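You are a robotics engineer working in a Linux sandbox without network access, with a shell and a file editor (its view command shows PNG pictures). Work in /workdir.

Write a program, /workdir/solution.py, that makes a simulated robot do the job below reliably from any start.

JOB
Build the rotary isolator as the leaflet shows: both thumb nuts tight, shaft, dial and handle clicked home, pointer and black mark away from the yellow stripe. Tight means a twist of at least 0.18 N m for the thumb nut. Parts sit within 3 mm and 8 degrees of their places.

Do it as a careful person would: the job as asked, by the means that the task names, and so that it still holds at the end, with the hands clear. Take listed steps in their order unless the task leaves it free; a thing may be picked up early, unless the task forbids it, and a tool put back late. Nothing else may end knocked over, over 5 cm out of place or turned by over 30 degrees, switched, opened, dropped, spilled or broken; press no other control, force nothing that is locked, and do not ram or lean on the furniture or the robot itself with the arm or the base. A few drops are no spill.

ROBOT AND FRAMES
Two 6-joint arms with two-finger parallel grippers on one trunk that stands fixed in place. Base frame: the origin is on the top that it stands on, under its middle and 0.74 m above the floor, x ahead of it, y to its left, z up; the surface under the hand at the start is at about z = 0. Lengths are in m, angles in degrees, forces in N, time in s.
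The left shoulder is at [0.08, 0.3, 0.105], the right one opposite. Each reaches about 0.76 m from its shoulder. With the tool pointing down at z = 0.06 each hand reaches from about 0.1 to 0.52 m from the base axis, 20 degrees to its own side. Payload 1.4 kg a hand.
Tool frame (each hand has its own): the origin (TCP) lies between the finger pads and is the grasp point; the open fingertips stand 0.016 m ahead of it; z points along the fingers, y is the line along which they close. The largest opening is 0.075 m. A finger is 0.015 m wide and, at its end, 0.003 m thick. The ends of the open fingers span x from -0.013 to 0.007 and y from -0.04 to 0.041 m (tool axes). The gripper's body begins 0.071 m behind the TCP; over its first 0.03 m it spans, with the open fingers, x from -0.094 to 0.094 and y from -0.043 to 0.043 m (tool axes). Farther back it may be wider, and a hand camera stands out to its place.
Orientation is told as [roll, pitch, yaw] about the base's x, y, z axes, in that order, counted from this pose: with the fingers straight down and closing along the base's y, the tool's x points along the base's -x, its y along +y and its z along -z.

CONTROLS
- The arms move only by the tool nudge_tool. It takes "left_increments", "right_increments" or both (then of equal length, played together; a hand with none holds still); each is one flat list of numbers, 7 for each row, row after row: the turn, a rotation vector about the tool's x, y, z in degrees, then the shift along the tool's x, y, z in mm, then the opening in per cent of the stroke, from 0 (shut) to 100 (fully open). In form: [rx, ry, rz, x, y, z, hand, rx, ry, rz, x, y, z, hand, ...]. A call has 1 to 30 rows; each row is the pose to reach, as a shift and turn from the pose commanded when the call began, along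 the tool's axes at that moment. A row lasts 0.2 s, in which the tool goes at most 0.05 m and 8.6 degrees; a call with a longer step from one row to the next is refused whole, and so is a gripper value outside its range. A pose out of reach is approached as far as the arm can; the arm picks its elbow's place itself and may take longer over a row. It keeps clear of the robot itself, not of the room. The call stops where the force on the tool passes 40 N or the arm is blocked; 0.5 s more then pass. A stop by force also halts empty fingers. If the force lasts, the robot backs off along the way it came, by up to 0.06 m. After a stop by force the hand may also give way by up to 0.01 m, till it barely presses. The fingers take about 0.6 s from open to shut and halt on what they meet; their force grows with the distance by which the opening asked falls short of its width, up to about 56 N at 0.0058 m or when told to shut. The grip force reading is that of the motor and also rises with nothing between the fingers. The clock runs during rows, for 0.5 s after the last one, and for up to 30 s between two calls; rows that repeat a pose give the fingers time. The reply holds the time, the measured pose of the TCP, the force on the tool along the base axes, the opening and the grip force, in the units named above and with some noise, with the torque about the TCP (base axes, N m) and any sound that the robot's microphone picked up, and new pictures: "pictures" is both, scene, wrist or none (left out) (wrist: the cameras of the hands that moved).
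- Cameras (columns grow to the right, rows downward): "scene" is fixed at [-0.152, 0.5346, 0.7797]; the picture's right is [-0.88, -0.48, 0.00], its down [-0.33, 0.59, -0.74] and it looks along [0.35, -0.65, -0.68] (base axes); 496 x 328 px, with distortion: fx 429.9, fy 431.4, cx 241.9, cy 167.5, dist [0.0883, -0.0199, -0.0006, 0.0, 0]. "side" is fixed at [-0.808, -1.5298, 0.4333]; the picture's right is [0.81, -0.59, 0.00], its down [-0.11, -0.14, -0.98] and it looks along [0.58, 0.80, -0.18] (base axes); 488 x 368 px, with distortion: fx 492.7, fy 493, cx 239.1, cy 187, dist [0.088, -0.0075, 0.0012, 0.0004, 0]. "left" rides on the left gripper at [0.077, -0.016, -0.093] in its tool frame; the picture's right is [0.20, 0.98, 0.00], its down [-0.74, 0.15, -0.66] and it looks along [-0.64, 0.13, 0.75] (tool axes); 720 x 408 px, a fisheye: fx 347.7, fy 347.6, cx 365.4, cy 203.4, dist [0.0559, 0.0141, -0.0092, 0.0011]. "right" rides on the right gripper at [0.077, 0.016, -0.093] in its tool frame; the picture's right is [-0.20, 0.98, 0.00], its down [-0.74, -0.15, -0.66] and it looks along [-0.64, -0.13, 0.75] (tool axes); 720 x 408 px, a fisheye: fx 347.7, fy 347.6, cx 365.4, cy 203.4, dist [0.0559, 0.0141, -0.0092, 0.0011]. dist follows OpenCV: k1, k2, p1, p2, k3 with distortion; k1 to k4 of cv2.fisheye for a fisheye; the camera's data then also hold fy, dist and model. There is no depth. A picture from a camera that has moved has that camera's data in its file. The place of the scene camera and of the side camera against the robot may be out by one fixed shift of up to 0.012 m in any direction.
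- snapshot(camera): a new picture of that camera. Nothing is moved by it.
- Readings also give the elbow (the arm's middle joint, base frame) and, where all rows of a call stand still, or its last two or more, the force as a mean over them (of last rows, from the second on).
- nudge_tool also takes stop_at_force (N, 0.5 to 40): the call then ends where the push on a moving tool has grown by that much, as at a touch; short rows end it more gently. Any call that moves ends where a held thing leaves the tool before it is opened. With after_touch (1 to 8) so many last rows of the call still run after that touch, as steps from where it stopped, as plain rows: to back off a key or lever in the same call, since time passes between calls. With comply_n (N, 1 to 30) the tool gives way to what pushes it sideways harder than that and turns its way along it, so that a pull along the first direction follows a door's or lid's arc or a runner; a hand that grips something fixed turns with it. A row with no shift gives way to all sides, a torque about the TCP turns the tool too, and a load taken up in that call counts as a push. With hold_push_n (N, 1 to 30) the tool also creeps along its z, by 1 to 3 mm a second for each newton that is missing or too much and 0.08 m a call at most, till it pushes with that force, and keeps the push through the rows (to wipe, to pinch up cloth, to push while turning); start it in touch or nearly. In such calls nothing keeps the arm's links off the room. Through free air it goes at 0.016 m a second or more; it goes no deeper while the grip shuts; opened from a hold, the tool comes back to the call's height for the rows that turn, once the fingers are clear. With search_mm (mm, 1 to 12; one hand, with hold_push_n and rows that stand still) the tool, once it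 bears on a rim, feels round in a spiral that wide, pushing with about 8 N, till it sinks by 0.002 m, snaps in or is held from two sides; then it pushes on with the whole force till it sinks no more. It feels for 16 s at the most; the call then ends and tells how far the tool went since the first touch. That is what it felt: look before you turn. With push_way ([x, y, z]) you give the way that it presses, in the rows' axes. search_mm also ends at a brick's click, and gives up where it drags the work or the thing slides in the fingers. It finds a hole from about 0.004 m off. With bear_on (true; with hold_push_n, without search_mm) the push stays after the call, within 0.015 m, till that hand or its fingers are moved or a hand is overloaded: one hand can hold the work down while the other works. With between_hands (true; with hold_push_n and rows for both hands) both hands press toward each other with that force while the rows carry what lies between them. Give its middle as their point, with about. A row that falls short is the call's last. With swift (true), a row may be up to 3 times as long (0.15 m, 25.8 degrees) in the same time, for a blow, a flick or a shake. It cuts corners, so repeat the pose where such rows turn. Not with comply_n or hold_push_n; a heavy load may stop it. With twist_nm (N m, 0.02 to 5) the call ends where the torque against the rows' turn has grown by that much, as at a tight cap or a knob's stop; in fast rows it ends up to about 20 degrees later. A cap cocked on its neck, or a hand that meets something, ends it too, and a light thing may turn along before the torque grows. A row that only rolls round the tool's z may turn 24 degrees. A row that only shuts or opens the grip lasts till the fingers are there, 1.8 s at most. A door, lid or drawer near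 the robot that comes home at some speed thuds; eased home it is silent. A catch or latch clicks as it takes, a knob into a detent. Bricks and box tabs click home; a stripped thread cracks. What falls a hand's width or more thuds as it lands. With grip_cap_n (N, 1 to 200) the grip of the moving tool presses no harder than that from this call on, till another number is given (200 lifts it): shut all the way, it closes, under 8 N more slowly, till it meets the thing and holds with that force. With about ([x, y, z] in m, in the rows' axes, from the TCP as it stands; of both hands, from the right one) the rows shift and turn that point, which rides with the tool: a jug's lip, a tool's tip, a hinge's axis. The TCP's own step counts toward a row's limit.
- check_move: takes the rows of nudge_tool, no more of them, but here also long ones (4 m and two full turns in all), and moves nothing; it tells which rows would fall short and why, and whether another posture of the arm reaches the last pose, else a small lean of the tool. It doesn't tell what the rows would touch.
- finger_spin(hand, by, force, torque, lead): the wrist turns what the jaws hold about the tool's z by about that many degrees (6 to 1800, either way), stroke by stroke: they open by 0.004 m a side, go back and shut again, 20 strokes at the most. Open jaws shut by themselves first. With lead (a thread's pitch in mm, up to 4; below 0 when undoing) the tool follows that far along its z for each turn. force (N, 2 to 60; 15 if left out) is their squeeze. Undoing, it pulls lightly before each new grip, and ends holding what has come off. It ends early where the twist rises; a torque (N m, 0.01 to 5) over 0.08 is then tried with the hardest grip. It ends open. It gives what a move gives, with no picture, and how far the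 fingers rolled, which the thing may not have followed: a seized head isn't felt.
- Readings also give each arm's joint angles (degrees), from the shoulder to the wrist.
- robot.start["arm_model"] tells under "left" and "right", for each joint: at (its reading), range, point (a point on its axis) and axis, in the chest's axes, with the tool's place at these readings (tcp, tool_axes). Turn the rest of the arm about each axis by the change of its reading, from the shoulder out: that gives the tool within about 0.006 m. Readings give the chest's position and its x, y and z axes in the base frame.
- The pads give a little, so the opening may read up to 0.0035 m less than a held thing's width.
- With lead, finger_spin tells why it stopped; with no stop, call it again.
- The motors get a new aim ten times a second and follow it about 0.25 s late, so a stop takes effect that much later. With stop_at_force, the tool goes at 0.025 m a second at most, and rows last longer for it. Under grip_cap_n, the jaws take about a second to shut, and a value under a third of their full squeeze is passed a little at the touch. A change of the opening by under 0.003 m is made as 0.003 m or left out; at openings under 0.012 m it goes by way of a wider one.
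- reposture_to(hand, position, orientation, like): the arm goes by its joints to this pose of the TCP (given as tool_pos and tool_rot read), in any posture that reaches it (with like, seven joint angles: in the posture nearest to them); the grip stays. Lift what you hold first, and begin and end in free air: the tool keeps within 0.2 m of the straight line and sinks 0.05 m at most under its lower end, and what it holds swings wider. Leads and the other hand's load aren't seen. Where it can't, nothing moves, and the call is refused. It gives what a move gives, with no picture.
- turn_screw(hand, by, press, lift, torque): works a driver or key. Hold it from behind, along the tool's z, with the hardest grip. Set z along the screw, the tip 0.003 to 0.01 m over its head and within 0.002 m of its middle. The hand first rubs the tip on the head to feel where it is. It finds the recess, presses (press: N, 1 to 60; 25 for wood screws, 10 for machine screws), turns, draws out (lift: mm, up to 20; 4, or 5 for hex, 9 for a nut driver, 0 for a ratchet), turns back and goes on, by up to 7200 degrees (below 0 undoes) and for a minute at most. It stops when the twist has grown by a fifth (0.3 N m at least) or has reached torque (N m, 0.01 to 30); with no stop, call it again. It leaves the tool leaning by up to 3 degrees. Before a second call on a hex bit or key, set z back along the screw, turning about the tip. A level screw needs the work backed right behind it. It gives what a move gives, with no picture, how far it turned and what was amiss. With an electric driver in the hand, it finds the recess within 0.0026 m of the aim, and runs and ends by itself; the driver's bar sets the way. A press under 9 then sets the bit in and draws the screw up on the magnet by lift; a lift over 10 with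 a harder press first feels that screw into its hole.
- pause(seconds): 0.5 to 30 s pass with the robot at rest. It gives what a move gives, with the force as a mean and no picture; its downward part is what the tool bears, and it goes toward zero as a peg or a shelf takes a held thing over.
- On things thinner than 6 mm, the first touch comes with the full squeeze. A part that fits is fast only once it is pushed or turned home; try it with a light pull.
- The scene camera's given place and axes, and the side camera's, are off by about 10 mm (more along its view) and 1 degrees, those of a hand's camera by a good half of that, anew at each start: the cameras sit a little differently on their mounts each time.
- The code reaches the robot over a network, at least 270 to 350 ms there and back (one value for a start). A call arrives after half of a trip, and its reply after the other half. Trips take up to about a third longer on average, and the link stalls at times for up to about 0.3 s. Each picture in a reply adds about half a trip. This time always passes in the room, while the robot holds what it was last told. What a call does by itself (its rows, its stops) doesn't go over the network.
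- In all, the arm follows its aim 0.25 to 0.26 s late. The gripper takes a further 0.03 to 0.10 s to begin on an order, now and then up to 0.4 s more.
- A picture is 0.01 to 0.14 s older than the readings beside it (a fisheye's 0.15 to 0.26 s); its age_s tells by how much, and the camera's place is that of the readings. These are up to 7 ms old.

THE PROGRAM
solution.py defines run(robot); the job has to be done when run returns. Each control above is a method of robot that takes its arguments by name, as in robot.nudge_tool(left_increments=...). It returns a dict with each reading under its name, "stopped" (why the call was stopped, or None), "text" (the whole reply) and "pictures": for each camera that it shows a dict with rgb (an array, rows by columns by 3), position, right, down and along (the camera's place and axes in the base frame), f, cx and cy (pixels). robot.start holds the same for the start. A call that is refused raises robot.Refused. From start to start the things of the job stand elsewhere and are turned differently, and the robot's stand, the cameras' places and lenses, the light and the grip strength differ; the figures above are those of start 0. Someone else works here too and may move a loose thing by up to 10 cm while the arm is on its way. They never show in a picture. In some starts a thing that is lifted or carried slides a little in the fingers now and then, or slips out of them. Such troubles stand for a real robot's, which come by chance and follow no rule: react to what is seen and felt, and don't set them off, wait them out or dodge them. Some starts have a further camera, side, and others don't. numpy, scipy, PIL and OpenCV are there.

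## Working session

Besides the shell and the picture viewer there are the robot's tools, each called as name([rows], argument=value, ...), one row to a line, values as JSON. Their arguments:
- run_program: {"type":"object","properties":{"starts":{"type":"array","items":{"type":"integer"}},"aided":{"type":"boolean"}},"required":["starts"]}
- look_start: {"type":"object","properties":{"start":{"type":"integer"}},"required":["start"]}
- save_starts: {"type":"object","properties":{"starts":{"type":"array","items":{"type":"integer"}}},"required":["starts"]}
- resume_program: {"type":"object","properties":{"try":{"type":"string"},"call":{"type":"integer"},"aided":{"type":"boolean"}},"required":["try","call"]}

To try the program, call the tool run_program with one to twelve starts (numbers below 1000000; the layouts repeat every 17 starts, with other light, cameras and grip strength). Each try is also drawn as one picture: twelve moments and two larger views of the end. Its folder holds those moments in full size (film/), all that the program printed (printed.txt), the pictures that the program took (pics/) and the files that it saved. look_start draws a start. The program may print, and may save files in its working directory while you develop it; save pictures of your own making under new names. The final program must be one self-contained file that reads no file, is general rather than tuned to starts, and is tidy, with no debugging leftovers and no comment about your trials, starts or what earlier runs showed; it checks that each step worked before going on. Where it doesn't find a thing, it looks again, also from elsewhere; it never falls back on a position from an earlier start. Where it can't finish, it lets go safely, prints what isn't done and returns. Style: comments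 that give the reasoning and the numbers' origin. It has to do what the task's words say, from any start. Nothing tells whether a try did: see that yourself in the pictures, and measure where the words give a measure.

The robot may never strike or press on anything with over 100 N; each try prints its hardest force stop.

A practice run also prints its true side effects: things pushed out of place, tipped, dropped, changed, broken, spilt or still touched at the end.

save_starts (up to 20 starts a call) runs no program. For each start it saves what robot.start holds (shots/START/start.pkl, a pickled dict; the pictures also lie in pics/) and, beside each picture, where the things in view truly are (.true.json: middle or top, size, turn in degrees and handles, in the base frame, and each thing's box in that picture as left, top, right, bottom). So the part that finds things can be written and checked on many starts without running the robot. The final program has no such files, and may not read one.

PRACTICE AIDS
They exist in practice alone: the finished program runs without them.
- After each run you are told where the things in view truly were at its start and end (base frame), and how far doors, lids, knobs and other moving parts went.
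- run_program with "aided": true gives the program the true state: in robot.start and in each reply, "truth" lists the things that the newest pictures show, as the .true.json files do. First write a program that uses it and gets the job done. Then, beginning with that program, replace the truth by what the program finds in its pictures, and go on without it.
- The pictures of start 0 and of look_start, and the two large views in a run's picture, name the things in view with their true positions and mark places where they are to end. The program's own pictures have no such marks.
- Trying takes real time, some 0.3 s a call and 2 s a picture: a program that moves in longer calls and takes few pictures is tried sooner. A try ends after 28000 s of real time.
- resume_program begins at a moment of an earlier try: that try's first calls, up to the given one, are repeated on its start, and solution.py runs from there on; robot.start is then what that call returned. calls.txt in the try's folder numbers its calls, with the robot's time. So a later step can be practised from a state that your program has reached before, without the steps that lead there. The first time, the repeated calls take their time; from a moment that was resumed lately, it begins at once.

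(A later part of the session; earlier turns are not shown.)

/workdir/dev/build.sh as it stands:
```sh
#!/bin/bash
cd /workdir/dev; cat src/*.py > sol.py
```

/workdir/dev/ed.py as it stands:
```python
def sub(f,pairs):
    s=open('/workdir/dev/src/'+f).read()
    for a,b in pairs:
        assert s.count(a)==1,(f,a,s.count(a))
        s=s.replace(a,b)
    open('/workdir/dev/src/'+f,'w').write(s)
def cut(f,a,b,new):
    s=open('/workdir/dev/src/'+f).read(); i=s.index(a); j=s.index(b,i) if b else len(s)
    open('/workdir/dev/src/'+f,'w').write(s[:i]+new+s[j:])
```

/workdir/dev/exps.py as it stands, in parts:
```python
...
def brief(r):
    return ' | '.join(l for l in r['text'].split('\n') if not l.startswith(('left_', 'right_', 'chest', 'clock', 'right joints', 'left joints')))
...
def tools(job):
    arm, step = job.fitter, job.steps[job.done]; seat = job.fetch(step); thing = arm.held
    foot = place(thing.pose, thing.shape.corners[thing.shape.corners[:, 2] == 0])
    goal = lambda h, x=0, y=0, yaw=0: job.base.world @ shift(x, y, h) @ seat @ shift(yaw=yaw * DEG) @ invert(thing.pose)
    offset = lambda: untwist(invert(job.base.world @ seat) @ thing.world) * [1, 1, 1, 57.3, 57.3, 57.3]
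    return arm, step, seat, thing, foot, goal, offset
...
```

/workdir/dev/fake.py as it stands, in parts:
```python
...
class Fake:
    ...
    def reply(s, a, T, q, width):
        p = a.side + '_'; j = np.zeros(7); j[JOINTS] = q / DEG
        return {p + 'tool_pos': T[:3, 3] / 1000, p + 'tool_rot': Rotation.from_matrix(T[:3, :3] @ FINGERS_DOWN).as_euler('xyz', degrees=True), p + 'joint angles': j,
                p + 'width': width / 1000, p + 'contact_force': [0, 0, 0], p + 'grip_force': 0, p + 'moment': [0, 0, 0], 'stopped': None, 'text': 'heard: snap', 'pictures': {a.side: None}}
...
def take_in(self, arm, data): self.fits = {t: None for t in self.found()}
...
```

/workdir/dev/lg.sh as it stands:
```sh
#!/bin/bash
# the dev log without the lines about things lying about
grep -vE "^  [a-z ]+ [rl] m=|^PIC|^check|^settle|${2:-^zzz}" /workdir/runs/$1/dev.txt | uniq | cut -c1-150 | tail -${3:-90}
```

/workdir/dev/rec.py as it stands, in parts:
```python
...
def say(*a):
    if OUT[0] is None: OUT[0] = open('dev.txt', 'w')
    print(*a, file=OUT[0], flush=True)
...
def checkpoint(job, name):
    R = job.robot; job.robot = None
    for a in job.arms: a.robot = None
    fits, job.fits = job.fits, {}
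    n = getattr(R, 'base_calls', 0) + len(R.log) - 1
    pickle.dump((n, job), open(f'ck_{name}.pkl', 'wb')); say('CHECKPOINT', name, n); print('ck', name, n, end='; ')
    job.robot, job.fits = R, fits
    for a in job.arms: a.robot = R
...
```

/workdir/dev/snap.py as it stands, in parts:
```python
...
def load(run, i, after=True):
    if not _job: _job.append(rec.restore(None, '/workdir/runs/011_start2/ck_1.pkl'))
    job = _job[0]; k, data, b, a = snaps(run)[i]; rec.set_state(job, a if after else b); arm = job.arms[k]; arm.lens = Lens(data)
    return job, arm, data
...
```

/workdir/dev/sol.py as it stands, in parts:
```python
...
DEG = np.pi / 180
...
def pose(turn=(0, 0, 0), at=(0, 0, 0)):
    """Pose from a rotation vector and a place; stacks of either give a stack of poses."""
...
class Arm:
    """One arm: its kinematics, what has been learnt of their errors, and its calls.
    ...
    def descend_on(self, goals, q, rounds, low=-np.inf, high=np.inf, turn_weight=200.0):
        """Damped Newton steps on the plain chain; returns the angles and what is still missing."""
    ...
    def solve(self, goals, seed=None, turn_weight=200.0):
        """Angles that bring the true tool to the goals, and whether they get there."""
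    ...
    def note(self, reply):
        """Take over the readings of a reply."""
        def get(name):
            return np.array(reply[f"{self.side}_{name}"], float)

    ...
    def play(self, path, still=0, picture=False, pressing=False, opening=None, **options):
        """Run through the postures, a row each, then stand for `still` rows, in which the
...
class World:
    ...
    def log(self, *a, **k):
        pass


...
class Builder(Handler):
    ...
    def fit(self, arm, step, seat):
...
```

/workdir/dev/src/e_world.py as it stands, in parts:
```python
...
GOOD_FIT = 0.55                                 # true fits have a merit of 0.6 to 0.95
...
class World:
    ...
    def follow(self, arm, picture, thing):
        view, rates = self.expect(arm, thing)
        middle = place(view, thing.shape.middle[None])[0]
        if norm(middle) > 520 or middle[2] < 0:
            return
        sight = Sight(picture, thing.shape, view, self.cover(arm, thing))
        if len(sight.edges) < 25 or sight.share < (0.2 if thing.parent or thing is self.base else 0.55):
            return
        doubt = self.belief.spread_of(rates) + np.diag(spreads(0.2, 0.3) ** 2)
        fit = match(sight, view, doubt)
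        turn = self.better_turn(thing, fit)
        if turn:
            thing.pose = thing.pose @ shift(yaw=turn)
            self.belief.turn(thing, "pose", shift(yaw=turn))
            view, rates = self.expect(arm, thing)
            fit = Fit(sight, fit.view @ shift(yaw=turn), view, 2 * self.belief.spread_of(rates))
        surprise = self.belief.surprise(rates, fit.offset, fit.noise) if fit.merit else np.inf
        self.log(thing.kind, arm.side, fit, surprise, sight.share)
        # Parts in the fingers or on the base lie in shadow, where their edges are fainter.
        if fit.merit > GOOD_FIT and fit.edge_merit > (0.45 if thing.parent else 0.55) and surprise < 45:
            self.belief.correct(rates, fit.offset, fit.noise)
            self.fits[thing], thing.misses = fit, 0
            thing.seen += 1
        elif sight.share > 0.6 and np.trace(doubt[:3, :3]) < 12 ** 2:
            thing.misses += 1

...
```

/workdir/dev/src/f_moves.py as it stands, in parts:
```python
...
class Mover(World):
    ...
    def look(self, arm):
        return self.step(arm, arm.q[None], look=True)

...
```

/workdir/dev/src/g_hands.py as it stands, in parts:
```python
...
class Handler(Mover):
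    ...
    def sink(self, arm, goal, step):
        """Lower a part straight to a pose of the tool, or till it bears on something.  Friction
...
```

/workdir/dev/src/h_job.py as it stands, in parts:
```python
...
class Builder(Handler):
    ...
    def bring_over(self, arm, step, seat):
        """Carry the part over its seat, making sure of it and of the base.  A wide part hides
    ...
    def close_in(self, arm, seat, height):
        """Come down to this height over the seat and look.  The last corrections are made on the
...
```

```bash
cd /workdir/dev; python3 - <<'E'
from ed import *
sub('e_world.py',[('''        # Parts in the fingers or on the base lie in shadow, where their edges are fainter.
        if fit.merit > GOOD_FIT and fit.edge_merit > (0.45 if thing.parent else 0.55) and surprise < 45:''','''        # Parts in the fingers or on the base lie in shadow, where their edges are fainter.
        if fit.merit > GOOD_FIT + (0 if thing.parent else 0.06) and fit.edge_merit > 0.45 and surprise < 45:''')])
E
bash build.sh; cat >> exps.py <<'E'
def nut1(job, R):
    arm, step, seat, thing, foot, goal, offset = tools(job)
    rec.checkpoint(job, 'h')
    job.bring_over(arm, step, seat); job.close_in(arm, seat, 15.5); rec.say('at', offset(), arm.q / DEG)
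    rec.checkpoint(job, 'x')
    job.sink(arm, goal(10), 1.3); rec.say('at', offset(), arm.force)
    job.look(arm); rec.say('at', offset())
    rec.checkpoint(job, 'y')
    for by in (90, 360):
        r = R.finger_spin(hand='right', by=by, lead=1.0, torque=0.25); arm.note(r); arm.command = arm.opening / 0.75
        rec.say('spin', offset(), arm.q / DEG, r['clock'], arm.opening, brief(r))
        job.look(arm); rec.say('at', offset())
E
echo '{"ck":"021_start2/ck_11.pkl","exp":"nut1"}' > cfg.json
```

```text
(no output)
```

resume_program(try="021_start2", call=471)

```text
start 2: the program ran to its end; ended at 940 s after 25 calls; force stops 0; side effects: none; picture: runs/022_start2/film.png
truly, at the start (base frame, m): contact deck middle [0.221, 0.074, 0.008], turned 133.0 degrees; contact bridge middle [0.216, -0.414, 0.005], turned 161.0 degrees; switch cam middle [0.405, -0.19, 0.006], turned -103.0 degrees; contact deck middle [0.358, -0.005, 0.008], turned -144.0 degrees; contact bridge middle [0.296, -0.477, 0.005], turned -156.0 degrees; switch cam middle [0.106, -0.2, 0.006], turned -140.0 degrees; contact deck middle [0.185, 0.213, 0.008], turned 38.0 degrees; contact bridge middle [0.253, -0.573, 0.005], turned -95.0 degrees; switch cam middle [0.145, -0.35, 0.006], turned -179.0 degrees; end plate middle [0.148, -0.105, 0.007], turned -103.0 degrees; square shaft middle [0.222, -0.043, 0.047], turned -123.0 degrees; thumb nut middle [0.164, -0.564, 0.007], turned 39.0 degrees; thumb nut middle [0.412, -0.257, 0.007], turned 59.0 degrees; dial plate middle [0.291, -0.317, 0.012], turned -157.0 degrees; switch handle middle [0.405, -0.447, 0.015], turned 124.0 degrees; isolator base middle [0.295, -0.15, 0.042], turned -90.0 degrees
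truly, at the end (base frame, m): contact deck middle [0.295, -0.149, 0.024], turned -90.0 degrees; contact bridge middle [0.274, -0.149, 0.025], turned -90.0 degrees; switch cam middle [0.295, -0.15, 0.058], turned -90.0 degrees; contact deck middle [0.296, -0.149, 0.04], turned -90.0 degrees; contact bridge middle [0.274, -0.149, 0.041], turned -91.0 degrees; switch cam middle [0.295, -0.15, 0.026], turned 89.0 degrees; contact deck middle [0.296, -0.15, 0.056], turned -90.0 degrees; contact bridge middle [0.275, -0.151, 0.057], turned -90.0 degrees; switch cam middle [0.295, -0.15, 0.042], turned -90.0 degrees; end plate middle [0.295, -0.15, 0.071], turned -90.0 degrees; square shaft middle [0.295, -0.15, 0.057], turned -91.0 degrees; thumb nut middle [0.345, -0.017, 0.007], turned -125.0 degrees; thumb nut middle [0.412, -0.257, 0.007], turned 59.0 degrees; dial plate middle [0.291, -0.317, 0.012], turned -157.0 degrees; switch handle middle [0.405, -0.447, 0.015], turned 124.0 degrees; isolator base middle [0.295, -0.15, 0.042], turned -90.0 degrees
ck h 479; ck x 489; ck y 492;
```

```bash
cd /workdir; bash dev/lg.sh 022_start2 'zzz' 200; grep -E "^  nut|^settle" runs/022_start2/dev.txt | cut -c1-120; cd dev; python3 - <<'E'
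import pickle
L=pickle.load(open('../runs/022_start2/log.pkl','rb'))
for n,k,o in L[1:]: print(n[:5],round(o['wall'][1]-o['wall'][0],1),round(o['wall'][0]-L[1][2]['wall'][0],1),o.get('clock'),'pictures' in k,end=' | ')
E
```

```text
fetch  nut ((0.0, 180, 0, 0, 0), np.float64(1.3))
shut  23.8 49.8
held  [  0.7   -0.05  19.96   0.29 179.99  -0.14]
CHECKPOINT h 479
held  [   0.68   -0.05   20.02   -0.24 -179.96    0.23]
held  [   0.7    -0.05   20.02   -0.19 -179.93    0.31]
at [-0.01  1.32 15.01  0.21  0.11  0.07] [ 47.04  11.28  96.15  74.94  93.44 -76.53]
CHECKPOINT x 489
sink  [ 0.38 -0.77  1.04] [1.7 2.4 0.8] None
sink  [ 1.03 -0.96  0.06] [1.5 1.5 0.8] None
at [-1.33 -0.46 10.06 -0.38 -0.12 -0.27] [1.5 1.5 0.8]
at [-0.6  -0.41 10.2  -0.39 -0.13 -0.37]
CHECKPOINT y 492
spin [ -0.7   -3.9   14.06  -1.4   -2.   -89.75] [37.77 17.76 88.06 74.54 93.48  4.08] 932.2 38.199999999999996 fingers rolled: 90.0 | strokes: 2
at [ -0.5   -2.27  14.85  -1.12  -1.72 -89.65]
spin [ -1.23  -2.37  15.08  -1.11  -1.72 -90.05] [37.6  17.76 88.01 74.6  93.48  4.32] 938.4 0.0 fingers rolled: 0.0 | strokes: 0 | stopped: the jaws 
at [ -1.24  -2.52  14.76  -1.26  -1.72 -89.94]
  nut            r m=0.64 e=0.90 b=0.41 k=0.33 n=127 r=470 1.41 1.0
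  nut            r m=0.70 e=0.80 b=0.65 k=0.52 n=117 r=167 0.21 1.0
settle  1.91 [ 1.61  0.78 -1.46  0.31  0.05  0.21]
settle  1.15 [-0.22 -1.1   0.23  0.13  0.06 -0.07]
  nut            r m=0.67 e=0.87 b=0.51 k=0.41 n=128 r=464 0.13 1.0
  nut            r m=0.69 e=0.79 b=0.64 k=0.51 n=117 r=148 0.52 1.0
settle  1.39 [-0.29 -0.87 -2.52  0.09 -0.04 -0.04]
settle  0.32 [-0.03 -0.32 -0.23 -0.12 -0.13  0.07]
  nut            r m=0.70 e=0.82 b=0.63 k=0.51 n=83 r=136 0.8 0.7
  nut            r m=0.66 e=0.90 b=0.46 k=0.37 n=128 r=465 0.1 1.0
  nut            r m=0.81 e=0.80 b=0.89 k=0.71 n=83 r=136 0.14 0.71
settle  0.88 [-0.84  0.22 -0.4  -0.22  0.06  0.01]
  nut            r m=0.83 e=0.80 b=0.93 k=0.75 n=83 r=136 0.14 0.71
settle  0.77 [-0.21  0.26 -1.63 -0.21  0.01  0.03]
settle  0.83 [ 0.74 -0.3  -0.67 -0.09  0.    0.02]
settle  1.17 [ 0.74 -0.3  -2.17 -0.09  0.    0.02]
settle  1.26 [-1.07  0.54  0.72  0.18 -0.1  -0.21]
settle  1.23 [-1.07  0.54 -0.28  0.18 -0.1  -0.21]
settle  1.66 [ 0.28 -1.56 -0.4   0.19 -0.11  0.09]
settle  1.71 [ 0.28 -1.56 -1.1   0.19 -0.11  0.09]
settle  1.29 [-0.99  0.7   0.59 -0.21  0.01 -0.17]
settle  1.27 [-0.99  0.7   0.29 -0.21  0.01 -0.17]
settle  1.34 [-0.03  1.25  0.49 -0.2   0.11 -0.07]
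  nut            r m=0.85 e=0.79 b=0.99 k=0.79 n=83 r=136 0.17 0.71
  nut            r m=0.13 e=0.20 b=0.07 k=0.05 n=117 r=136 0.36 1.0
  nut            r m=0.78 e=0.87 b=0.76 k=0.60 n=122 r=299 3.13 1.0
  nut            r m=0.18 e=0.21 b=0.16 k=0.13 n=84 r=136 2.24 0.71
  nut            r m=0.73 e=0.87 b=0.64 k=0.51 n=122 r=298 2.73 1.0
nudge 5.7 0.0 889.5 True | nudge 1.2 5.9 891.4 False | nudge 0.8 7.1 892.6 False | nudge 1.9 8.0 894.0 True | nudge 1.2 10.0 895.9 False | nudge 0.9 11.2 897.1 False | nudge 1.8 12.1 899.3 False | nudge 3.1 13.9 901.3 True | nudge 6.1 19.7 907.4 False | nudge 4.2 25.8 910.2 True | nudge 1.7 30.1 911.7 False | nudge 1.4 31.8 912.9 False | nudge 2.7 33.2 914.2 True | nudge 1.6 36.0 915.7 False | nudge 1.4 37.6 916.9 False | nudge 1.3 39.0 918.1 False | nudge 1.2 40.3 919.3 False | nudge 1.8 41.5 920.5 False | nudge 2.1 43.3 922.3 False | nudge 2.5 45.4 923.5 False | nudge 4.3 47.9 924.9 True | finge 15.1 52.3 932.2 False | nudge 2.2 67.4 933.6 True | finge 3.3 69.9 938.4 False | nudge 2.2 73.2 939.8 True | 
```

```bash
cd /workdir/dev; python3 snap.py 022_start2 3,4,5,6 180,100,540,408 2
```

```text
8
```

View /workdir/v/a.png

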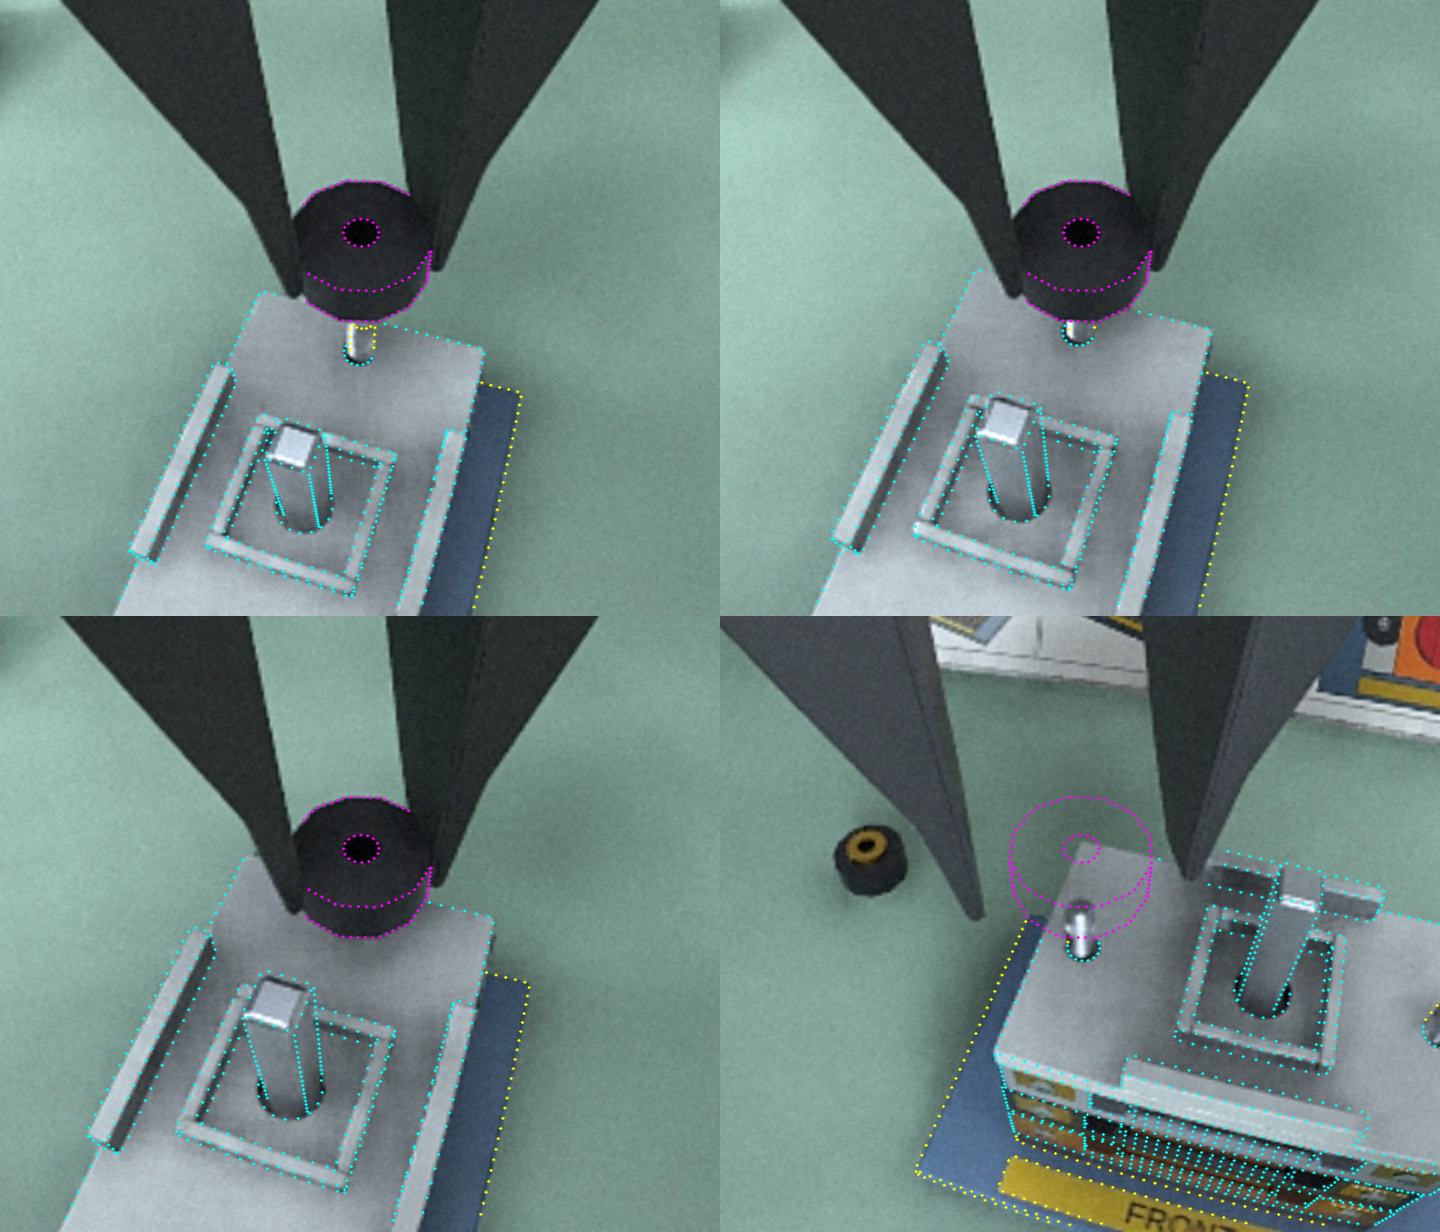

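```bash
cd /workdir/dev; cat t11.py; cat >> exps.py <<'E'
def nuttruth(r):
    return [t for t in r.get('truth', {}).get('things', []) if 'nut' in t['name'] or 'base' in t['name']] if isinstance(r.get('truth'), dict) else [{k: v for k, v in t.items() if k not in ('box', 'size')} for t in r.get('truth', []) if 'nut' in t['name'] or 'base' in t['name']]
def nut2(job, R):
    arm, step, seat, thing, foot, goal, offset = tools(job)
    job.bring_over(arm, step, seat); job.close_in(arm, seat, 15.5); rec.say('at', offset(), arm.q / DEG)
    job.sink(arm, goal(10), 1.3); rec.say('at', offset(), arm.force)
    job.sink(arm, goal(0), 1.3); rec.say('at', offset(), arm.force, brief(arm.reply))
    job.look(arm); rec.say('at', offset(), nuttruth(arm.reply))
    for k in range(3):
        h = offset()[2]
        path = arm.solve(np.array([goal(h - 0.5 - a / 120, yaw=-a) for a in np.arange(7.5, 121, 7.5)]), arm.q)[0]
        arm.play(path, still=2, picture=True); rec.say('turned', offset(), arm.force, arm.reply['right_moment'], brief(arm.reply), nuttruth(arm.reply))
        job.take_in(arm, arm.reply['pictures']['right']); rec.say('at', offset())
        arm.play(arm.q[None], still=3, opening=34); h = offset()[2]
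        path = arm.solve(np.array([goal(h, yaw=-a) for a in np.arange(112.5, -1, -7.5)]), arm.q)[0]
        arm.play(path, still=2, picture=True); rec.say('back', offset(), arm.force, brief(arm.reply), nuttruth(arm.reply))
        job.take_in(arm, arm.reply['pictures']['right'])
        arm.play(arm.q[None], still=4, opening=0); rec.say('shut', offset(), arm.opening, arm.force)
E
echo '{"ck":"021_start2/ck_11.pkl","exp":"nut2"}' > cfg.json
```

```text
import sys,pickle
from sol import *
np.set_printoptions(linewidth=200,suppress=True,precision=2,formatter={'float':lambda v:'%5.2f'%v})
L=pickle.load(open(f'../runs/{sys.argv[1]}/log.pkl','rb'))
class R: start=pickle.load(open('../runs/010_start2/log.pkl','rb'))[0][2]
a=Arm(R,'right'); a.note(L[0][2]); C=a.read; qc=a.q
for i,(n,kw,o) in enumerate(L):
    if n=='nudge_tool' and 'right_increments' in kw:
        r=np.array(kw['right_increments']).reshape(-1,7); C=C@pose(r[-1,:3]*DEG,r[-1,3:6]); q0=a.q; a.note(o); new=a.descend_on(C,a.q,8)[0]
        if np.abs(new-qc).max()<8*DEG: print(i,'cmd',(new-qc)/DEG,'moved',(a.q-q0)/DEG,'lag',(a.q-new)/DEG)
        else: print(i,'long',' '*78,'lag',(a.q-new)/DEG)
        qc=new
```

resume_program(try="021_start2", call=471, aided=true)

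```text
start 2: the program ran to its end; ended at 971 s after 39 calls; force stops 0; side effects: is nut1 is still touched; picture: runs/023_start2/film.png
truly, at the start (base frame, m): contact deck middle [0.221, 0.074, 0.008], turned 133.0 degrees; contact bridge middle [0.216, -0.414, 0.005], turned 161.0 degrees; switch cam middle [0.405, -0.19, 0.006], turned -103.0 degrees; contact deck middle [0.358, -0.005, 0.008], turned -144.0 degrees; contact bridge middle [0.296, -0.477, 0.005], turned -156.0 degrees; switch cam middle [0.106, -0.2, 0.006], turned -140.0 degrees; contact deck middle [0.185, 0.213, 0.008], turned 38.0 degrees; contact bridge middle [0.253, -0.573, 0.005], turned -95.0 degrees; switch cam middle [0.145, -0.35, 0.006], turned -179.0 degrees; end plate middle [0.148, -0.105, 0.007], turned -103.0 degrees; square shaft middle [0.222, -0.043, 0.047], turned -123.0 degrees; thumb nut middle [0.164, -0.564, 0.007], turned 39.0 degrees; thumb nut middle [0.412, -0.257, 0.007], turned 59.0 degrees; dial plate middle [0.291, -0.317, 0.012], turned -157.0 degrees; switch handle middle [0.405, -0.447, 0.015], turned 124.0 degrees; isolator base middle [0.295, -0.15, 0.042], turned -90.0 degrees
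truly, at the end (base frame, m): contact deck middle [0.295, -0.147, 0.024], turned -91.0 degrees; contact bridge middle [0.274, -0.147, 0.025], turned -91.0 degrees; switch cam middle [0.295, -0.148, 0.058], turned -91.0 degrees; contact deck middle [0.296, -0.147, 0.04], turned -90.0 degrees; contact bridge middle [0.274, -0.147, 0.041], turned -91.0 degrees; contact deck middle [0.296, -0.149, 0.056], turned -90.0 degrees; contact bridge middle [0.275, -0.149, 0.057], turned -90.0 degrees; end plate middle [0.295, -0.149, 0.071], turned -90.0 degrees; square shaft middle [0.295, -0.148, 0.057], turned -91.0 degrees; thumb nut middle [0.295, -0.11, 0.081], turned 158.0 degrees; thumb nut middle [0.412, -0.257, 0.007], turned 59.0 degrees; dial plate middle [0.291, -0.317, 0.012], turned -157.0 degrees; switch handle middle [0.405, -0.447, 0.015], turned 124.0 degrees; isolator base middle [0.295, -0.148, 0.042], turned -91.0 degrees; leaflet middle [0.567, -0.069, 0.133], turned -86.0 degrees
```

```bash
cd /workdir; grep -vE "^  [a-z ]+ [rl] m=|^PIC|^check|^settle|^held" runs/023_start2/dev.txt | cut -c1-700
```

```text
fetch  nut ((0.0, 180, 0, 0, 0), np.float64(1.3))
shut  23.8 50.4
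at [-0.01  0.48 15.28  0.07 -0.    0.06] [ 46.9   11.28  96.12  74.96  93.56 -76.97]
sink  [0.4  0.08 0.62] [0.9 1.5 1.1] None
at [-0.12 -0.42 10.62 -0.12 -0.11 -0.12] [0.9 1.5 1.1]
sink  [-0.03 -0.37  5.55] [0.1 0.2 3. ] stopped in row 10 (r
at [-0.3   0.06  5.55 -0.52 -0.03  0.11] [0.1 0.2 3. ] stopped in row 10 (right hand): the force on the tool changed by as much as was asked; the commanded pose now lies on the row's line, as far along as the tool got
at [ 0.3   0.04  5.7  -0.39 -0.09  0.01] [{'name': 'thumb nut', 'centre': [0.295, -0.112, 0.082], 'yaw': 146.0, 'tilt': 0, 'foot_top_z': [0.076, 0.089]}, {'name': 'thumb nut', 'centre': [0.412, -0.257, 0.007], 'yaw': 59.0, 'tilt': 0, 'foot_top_z': [0.0, 0.013]}, {'name': 'isolator base', 'centre': [0.295, -0.15, 0.042], 'yaw': -90.0, 'tilt': 0, 'foot_top_z': [0.0, 0.083]}]
turned [  -0.13   -0.82    4.93    0.02   -0.3  -118.99] [2.2 1.4 5.7] [0.26, -0.14, 0.01]  [{'name': 'thumb nut', 'centre': [0.295, -0.112, 0.082], 'yaw': 26.0, 'tilt': 0, 'foot_top_z': [0.075, 0.089]}, {'name': 'thumb nut', 'centre': [0.412, -0.257, 0.007], 'yaw': 59.0, 'tilt': 0, 'foot_top_z': [0.0, 0.013]}, {'name': 'isolator base', 'centre': [0.295, -0.15, 0.042], 'yaw': -90.0, 'tilt': 0, 'foot_top_z': [0.0, 0.083]}]
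at [  -0.14    0.09    5.7     0.02   -0.33 -119.1 ]
back [-0.92  2.64  3.75  0.5   0.29 -1.39] [2.1 1.1 0.4]  [{'name': 'thumb nut', 'centre': [0.295, -0.112, 0.082], 'yaw': 26.0, 'tilt': 0, 'foot_top_z': [0.076, 0.089]}, {'name': 'thumb nut', 'centre': [0.412, -0.257, 0.007], 'yaw': 59.0, 'tilt': 0, 'foot_top_z': [0.0, 0.013]}, {'name': 'isolator base', 'centre': [0.295, -0.15, 0.042], 'yaw': -90.0, 'tilt': 0, 'foot_top_z': [0.0, 0.083]}]
shut [-0.85  0.97  2.47  0.15  0.33 -1.36] 24.6 [ 0.6 -0.3  0.3]
turned [   0.81   -0.29    1.84    0.55   -0.32 -118.7 ] [2.5 1.5 0.8] [0.15, 0.0, 0.07]  [{'name': 'thumb nut', 'centre': [0.297, -0.111, 0.082], 'yaw': -91.0, 'tilt': 0, 'foot_top_z': [0.075, 0.088]}, {'name': 'thumb nut', 'centre': [0.412, -0.257, 0.007], 'yaw': 59.0, 'tilt': 0, 'foot_top_z': [0.0, 0.013]}, {'name': 'isolator base', 'centre': [0.296, -0.149, 0.042], 'yaw': -91.0, 'tilt': 0, 'foot_top_z': [0.0, 0.083]}]
at [   0.32    0.87    2.64    0.38   -0.27 -117.95]
back [-1.93  1.12  1.13  0.38  0.61 -1.25] [2.7 1.7 0.4]  [{'name': 'thumb nut', 'centre': [0.297, -0.111, 0.082], 'yaw': -92.0, 'tilt': 0, 'foot_top_z': [0.075, 0.088]}, {'name': 'thumb nut', 'centre': [0.412, -0.257, 0.007], 'yaw': 59.0, 'tilt': 0, 'foot_top_z': [0.0, 0.013]}, {'name': 'isolator base', 'centre': [0.296, -0.149, 0.042], 'yaw': -91.0, 'tilt': 0, 'foot_top_z': [0.0, 0.083]}]
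shut [-0.63  0.92  0.57 -0.25  0.78 -1.37] 23.8 [ 0.9  0.  -0.9]
turned [   2.05   -1.23    0.34    0.5    -0.89 -118.9 ] [2.  2.2 2. ] [0.01, -0.04, 0.08]  [{'name': 'thumb nut', 'centre': [0.296, -0.11, 0.081], 'yaw': 158.0, 'tilt': 0, 'foot_top_z': [0.075, 0.088]}, {'name': 'thumb nut', 'centre': [0.412, -0.257, 0.007], 'yaw': 59.0, 'tilt': 0, 'foot_top_z': [0.0, 0.013]}, {'name': 'isolator base', 'centre': [0.296, -0.148, 0.042], 'yaw': -91.0, 'tilt': 0, 'foot_top_z': [0.0, 0.083]}]
at [   0.06   -0.18    0.81    0.4    -1.14 -118.47]
back [-1.28  1.47  0.09  0.3   0.89 -0.89] [2.5 2.5 0.1]  [{'name': 'thumb nut', 'centre': [0.296, -0.11, 0.081], 'yaw': 158.0, 'tilt': 0, 'foot_top_z': [0.075, 0.088]}, {'name': 'thumb nut', 'centre': [0.412, -0.257, 0.007], 'yaw': 59.0, 'tilt': 0, 'foot_top_z': [0.0, 0.013]}, {'name': 'isolator base', 'centre': [0.296, -0.148, 0.042], 'yaw': -91.0, 'tilt': 0, 'foot_top_z': [0.0, 0.083]}]
shut [-1.67  1.35 -0.36 -0.21  1.   -1.17] 24.6 [ 0.8 -1.6 -0.7]
```

```bash
cd /workdir/dev; cat > walls.py <<'E'
import pickle,sys
L=pickle.load(open(f'../runs/{sys.argv[1]}/log.pkl','rb')); c=L[0][2]['clock']; last=None
tot=0; own=0
for n,k,o in L[1:]:
    w=o['wall'][1]-o['wall'][0]; tot+=w; own+=o['wall'][0]-last if last else 0; last=o['wall'][1]
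    if len(sys.argv)>2: print(f"{n[:3]}{'P' if 'pictures' in k else ''} {w:.1f}/{o.get('clock',c)-c:.1f}",end=' | ')
    c=o.get('clock',c)
print('\nrobot',round(tot),'own',round(own),'sim',round(c-L[0][2]['clock']),'calls',len(L)-1)
E
python3 walls.py 023_start2 v; python3 t11.py 023_start2 | sed -n 7,18p
```

```text
nudP 7.2/7.5 | nud 1.9/1.8 | nud 1.1/1.2 | nudP 2.3/1.4 | nud 1.6/1.9 | nud 0.9/1.2 | nud 2.1/2.2 | nudP 4.0/2.0 | nud 9.6/5.5 | nudP 6.4/2.8 | nud 1.9/1.5 | nud 1.3/1.1 | nud 2.4/1.3 | nudP 2.7/1.4 | nud 2.7/1.5 | nud 1.8/1.2 | nud 1.8/1.2 | nud 1.6/1.1 | nud 3.1/2.0 | nud 7.4/3.0 | nudP 7.0/1.4 | nud 12.7/3.5 | nudP 10.0/2.0 | nud 6.8/2.2 | nud 3.3/3.2 | nudP 4.5/2.0 | nud 6.2/2.3 | nud 13.9/3.2 | nudP 11.0/2.0 | nud 6.3/2.2 | nud 4.2/3.2 | nudP 4.4/1.9 | nud 5.7/2.3 | nud 12.4/3.3 | nudP 10.1/2.0 | nud 6.3/2.2 | nud 5.2/3.2 | nudP 5.5/2.0 | nud 5.1/2.2 | 
robot 204 own 4 sim 89 calls 39
7 cmd [-0.00  0.00 -0.00  0.00 -0.00  0.00] moved [ 0.08 -0.00  0.03 -0.02 -0.00  0.08] lag [-0.30 -0.61 -0.60  0.91  0.17 -0.71]
8 cmd [ 0.08 -2.18 -3.76  5.96 -0.00  0.08] moved [ 0.09 -1.52 -3.77  5.43  0.05  0.11] lag [-0.29  0.05 -0.61  0.39  0.23 -0.68]
9 long                                                                                lag [ 0.13  0.09  0.46 -0.76  0.10  0.99]
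10 long                                                                                lag [-0.00  0.25 -0.56  0.87  0.53  0.53]
11 cmd [ 0.08 -0.99  1.50 -1.12 -0.54 -0.66] moved [ 0.07 -0.48  1.38 -0.97 -0.58 -0.45] lag [-0.02  0.76 -0.69  1.02  0.49  0.74]
12 cmd [ 0.03 -0.48  0.88 -0.93  0.05 -0.19] moved [ 0.18 -0.64  1.14 -1.02  0.02 -0.15] lag [ 0.13  0.60 -0.43  0.93  0.46  0.78]
13 cmd [-0.26  0.59  0.15 -0.35  0.03 -0.03] moved [-0.16  0.04  0.63 -0.81 -0.06 -0.27] lag [ 0.23  0.06  0.05  0.48  0.37  0.53]
14 cmd [ 0.00  0.00  0.00 -0.00  0.00  0.00] moved [ 0.03  0.14 -0.26  0.12 -0.00  0.03] lag [ 0.26  0.19 -0.21  0.60  0.36  0.57]
15 cmd [ 0.22 -0.27  0.28 -0.02  0.09  0.75] moved [ 0.15 -0.05  0.11 -0.15  0.02  0.05] lag [ 0.20  0.41 -0.38  0.47  0.30 -0.14]
16 cmd [-0.20  0.01  0.36 -0.20  0.06  0.21] moved [-0.28  0.01  0.32  0.09  0.01  0.05] lag [ 0.12  0.42 -0.41  0.75  0.24 -0.30]
17 cmd [ 0.36  0.01  0.25 -0.51  0.07  0.18] moved [ 0.35  0.02  0.20 -0.31  0.02  0.14] lag [ 0.10  0.43 -0.47  0.96  0.19 -0.33]
18 cmd [-0.26 -0.00  0.20 -0.36  0.04  0.03] moved [-0.11 -0.04  0.36 -0.42  0.02 -0.01] lag [ 0.26  0.39 -0.30  0.90  0.18 -0.38]
```

```bash
cd /workdir/dev; cat > t20.py <<'E'
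import sys,pickle
from sol import *
np.set_printoptions(linewidth=200,suppress=True,precision=2)
class R: start=pickle.load(open('../runs/010_start2/log.pkl','rb'))[0][2]
rows=[]
for run in sys.argv[1:]:
    L=pickle.load(open(f'../runs/{run}/log.pkl','rb'))
    a=Arm(R,'right'); a.note(L[0][2]); C=a.read; qc=a.q; last=np.zeros(6); prevsmall=False
    for i,(n,kw,o) in enumerate(L):
        if n=='nudge_tool' and 'right_increments' in kw:
            r=np.array(kw['right_increments']).reshape(-1,7); C=C@pose(r[-1,:3]*DEG,r[-1,3:6]); q0=a.q; a.note(o); new=a.descend_on(C,a.q,8)[0]
            cmd=(new-qc)/DEG; mv=(a.q-q0)/DEG
            if np.abs(cmd).max()<8 and not o['stopped'] and 'stop_at_force' not in kw and 'hold_push_n' not in kw and len(r)<=3 and r[0,6]==r[-1,6] and 'pictures' not in kw:
                rows.append((cmd,mv,last.copy()))
            last=np.where(np.abs(mv)>0.1,np.sign(mv),last); qc=new
            if o['stopped'] or 'hold_push_n' in kw: C=a.read; qc=a.q
cmd,mv,last=map(np.array,zip(*rows)); print(len(cmd))
for j in range(6):
    out=f'j{j+1} '
    for name,m in (('cont',np.sign(cmd[:,j])==last[:,j]),('rev',np.sign(cmd[:,j])==-last[:,j])):
        out+=name+': '
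        for lo,hi in ((0.05,0.2),(0.2,0.35),(0.35,0.55),(0.55,0.9),(0.9,8)):
            k=m&(np.abs(cmd[:,j])>lo)&(np.abs(cmd[:,j])<=hi); d=(mv[k,j]-cmd[k,j])*np.sign(cmd[k,j])
            out+=f'{d.mean():+.2f}±{d.std():.2f}({k.sum()}) ' if k.sum()>2 else '- '
        out+='\n   ' if name=='cont' else ''
    print(out)
E
python3 t20.py 021_start2 019_start2 022_start2 023_start2
```

```text
156
j1 cont: -0.00±0.13(19) -0.09±0.06(4) -0.07±0.21(3) - - 
   rev: +0.03±0.12(22) -0.03±0.14(47) -0.02±0.14(17) - - 
j2 cont: -0.00±0.16(16) +0.07±0.21(16) +0.03±0.23(11) -0.16±0.23(6) - 
   rev: +0.00±0.19(17) -0.13±0.21(8) -0.33±0.15(25) -0.36±0.22(22) -0.45±0.23(7) 
j3 cont: +0.03±0.19(18) -0.00±0.19(17) -0.06±0.21(23) +0.09±0.20(18) -0.03±0.23(20) 
   rev: - +0.00±0.19(12) -0.18±0.23(14) -0.21±0.26(18) -0.06±0.04(3) 
j4 cont: +0.07±0.19(20) -0.03±0.17(21) +0.01±0.22(29) -0.04±0.25(18) -0.09±0.18(25) 
   rev: -0.08±0.01(3) -0.17±0.06(3) - -0.55±0.10(16) -0.13±0.17(5) 
j5 cont: -0.04±0.08(19) -0.07±0.16(9) -0.10±0.26(10) -0.11±0.20(5) - 
   rev: -0.09±0.06(26) -0.14±0.14(9) -0.35±0.10(17) -0.25±0.31(7) - 
j6 cont: -0.01±0.17(24) +0.01±0.19(11) -0.18±0.14(5) -0.13±0.19(14) +0.15±0.27(4) 
   rev: -0.10±0.06(22) -0.20±0.07(11) -0.36±0.16(15) -0.56±0.15(21) - 
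```

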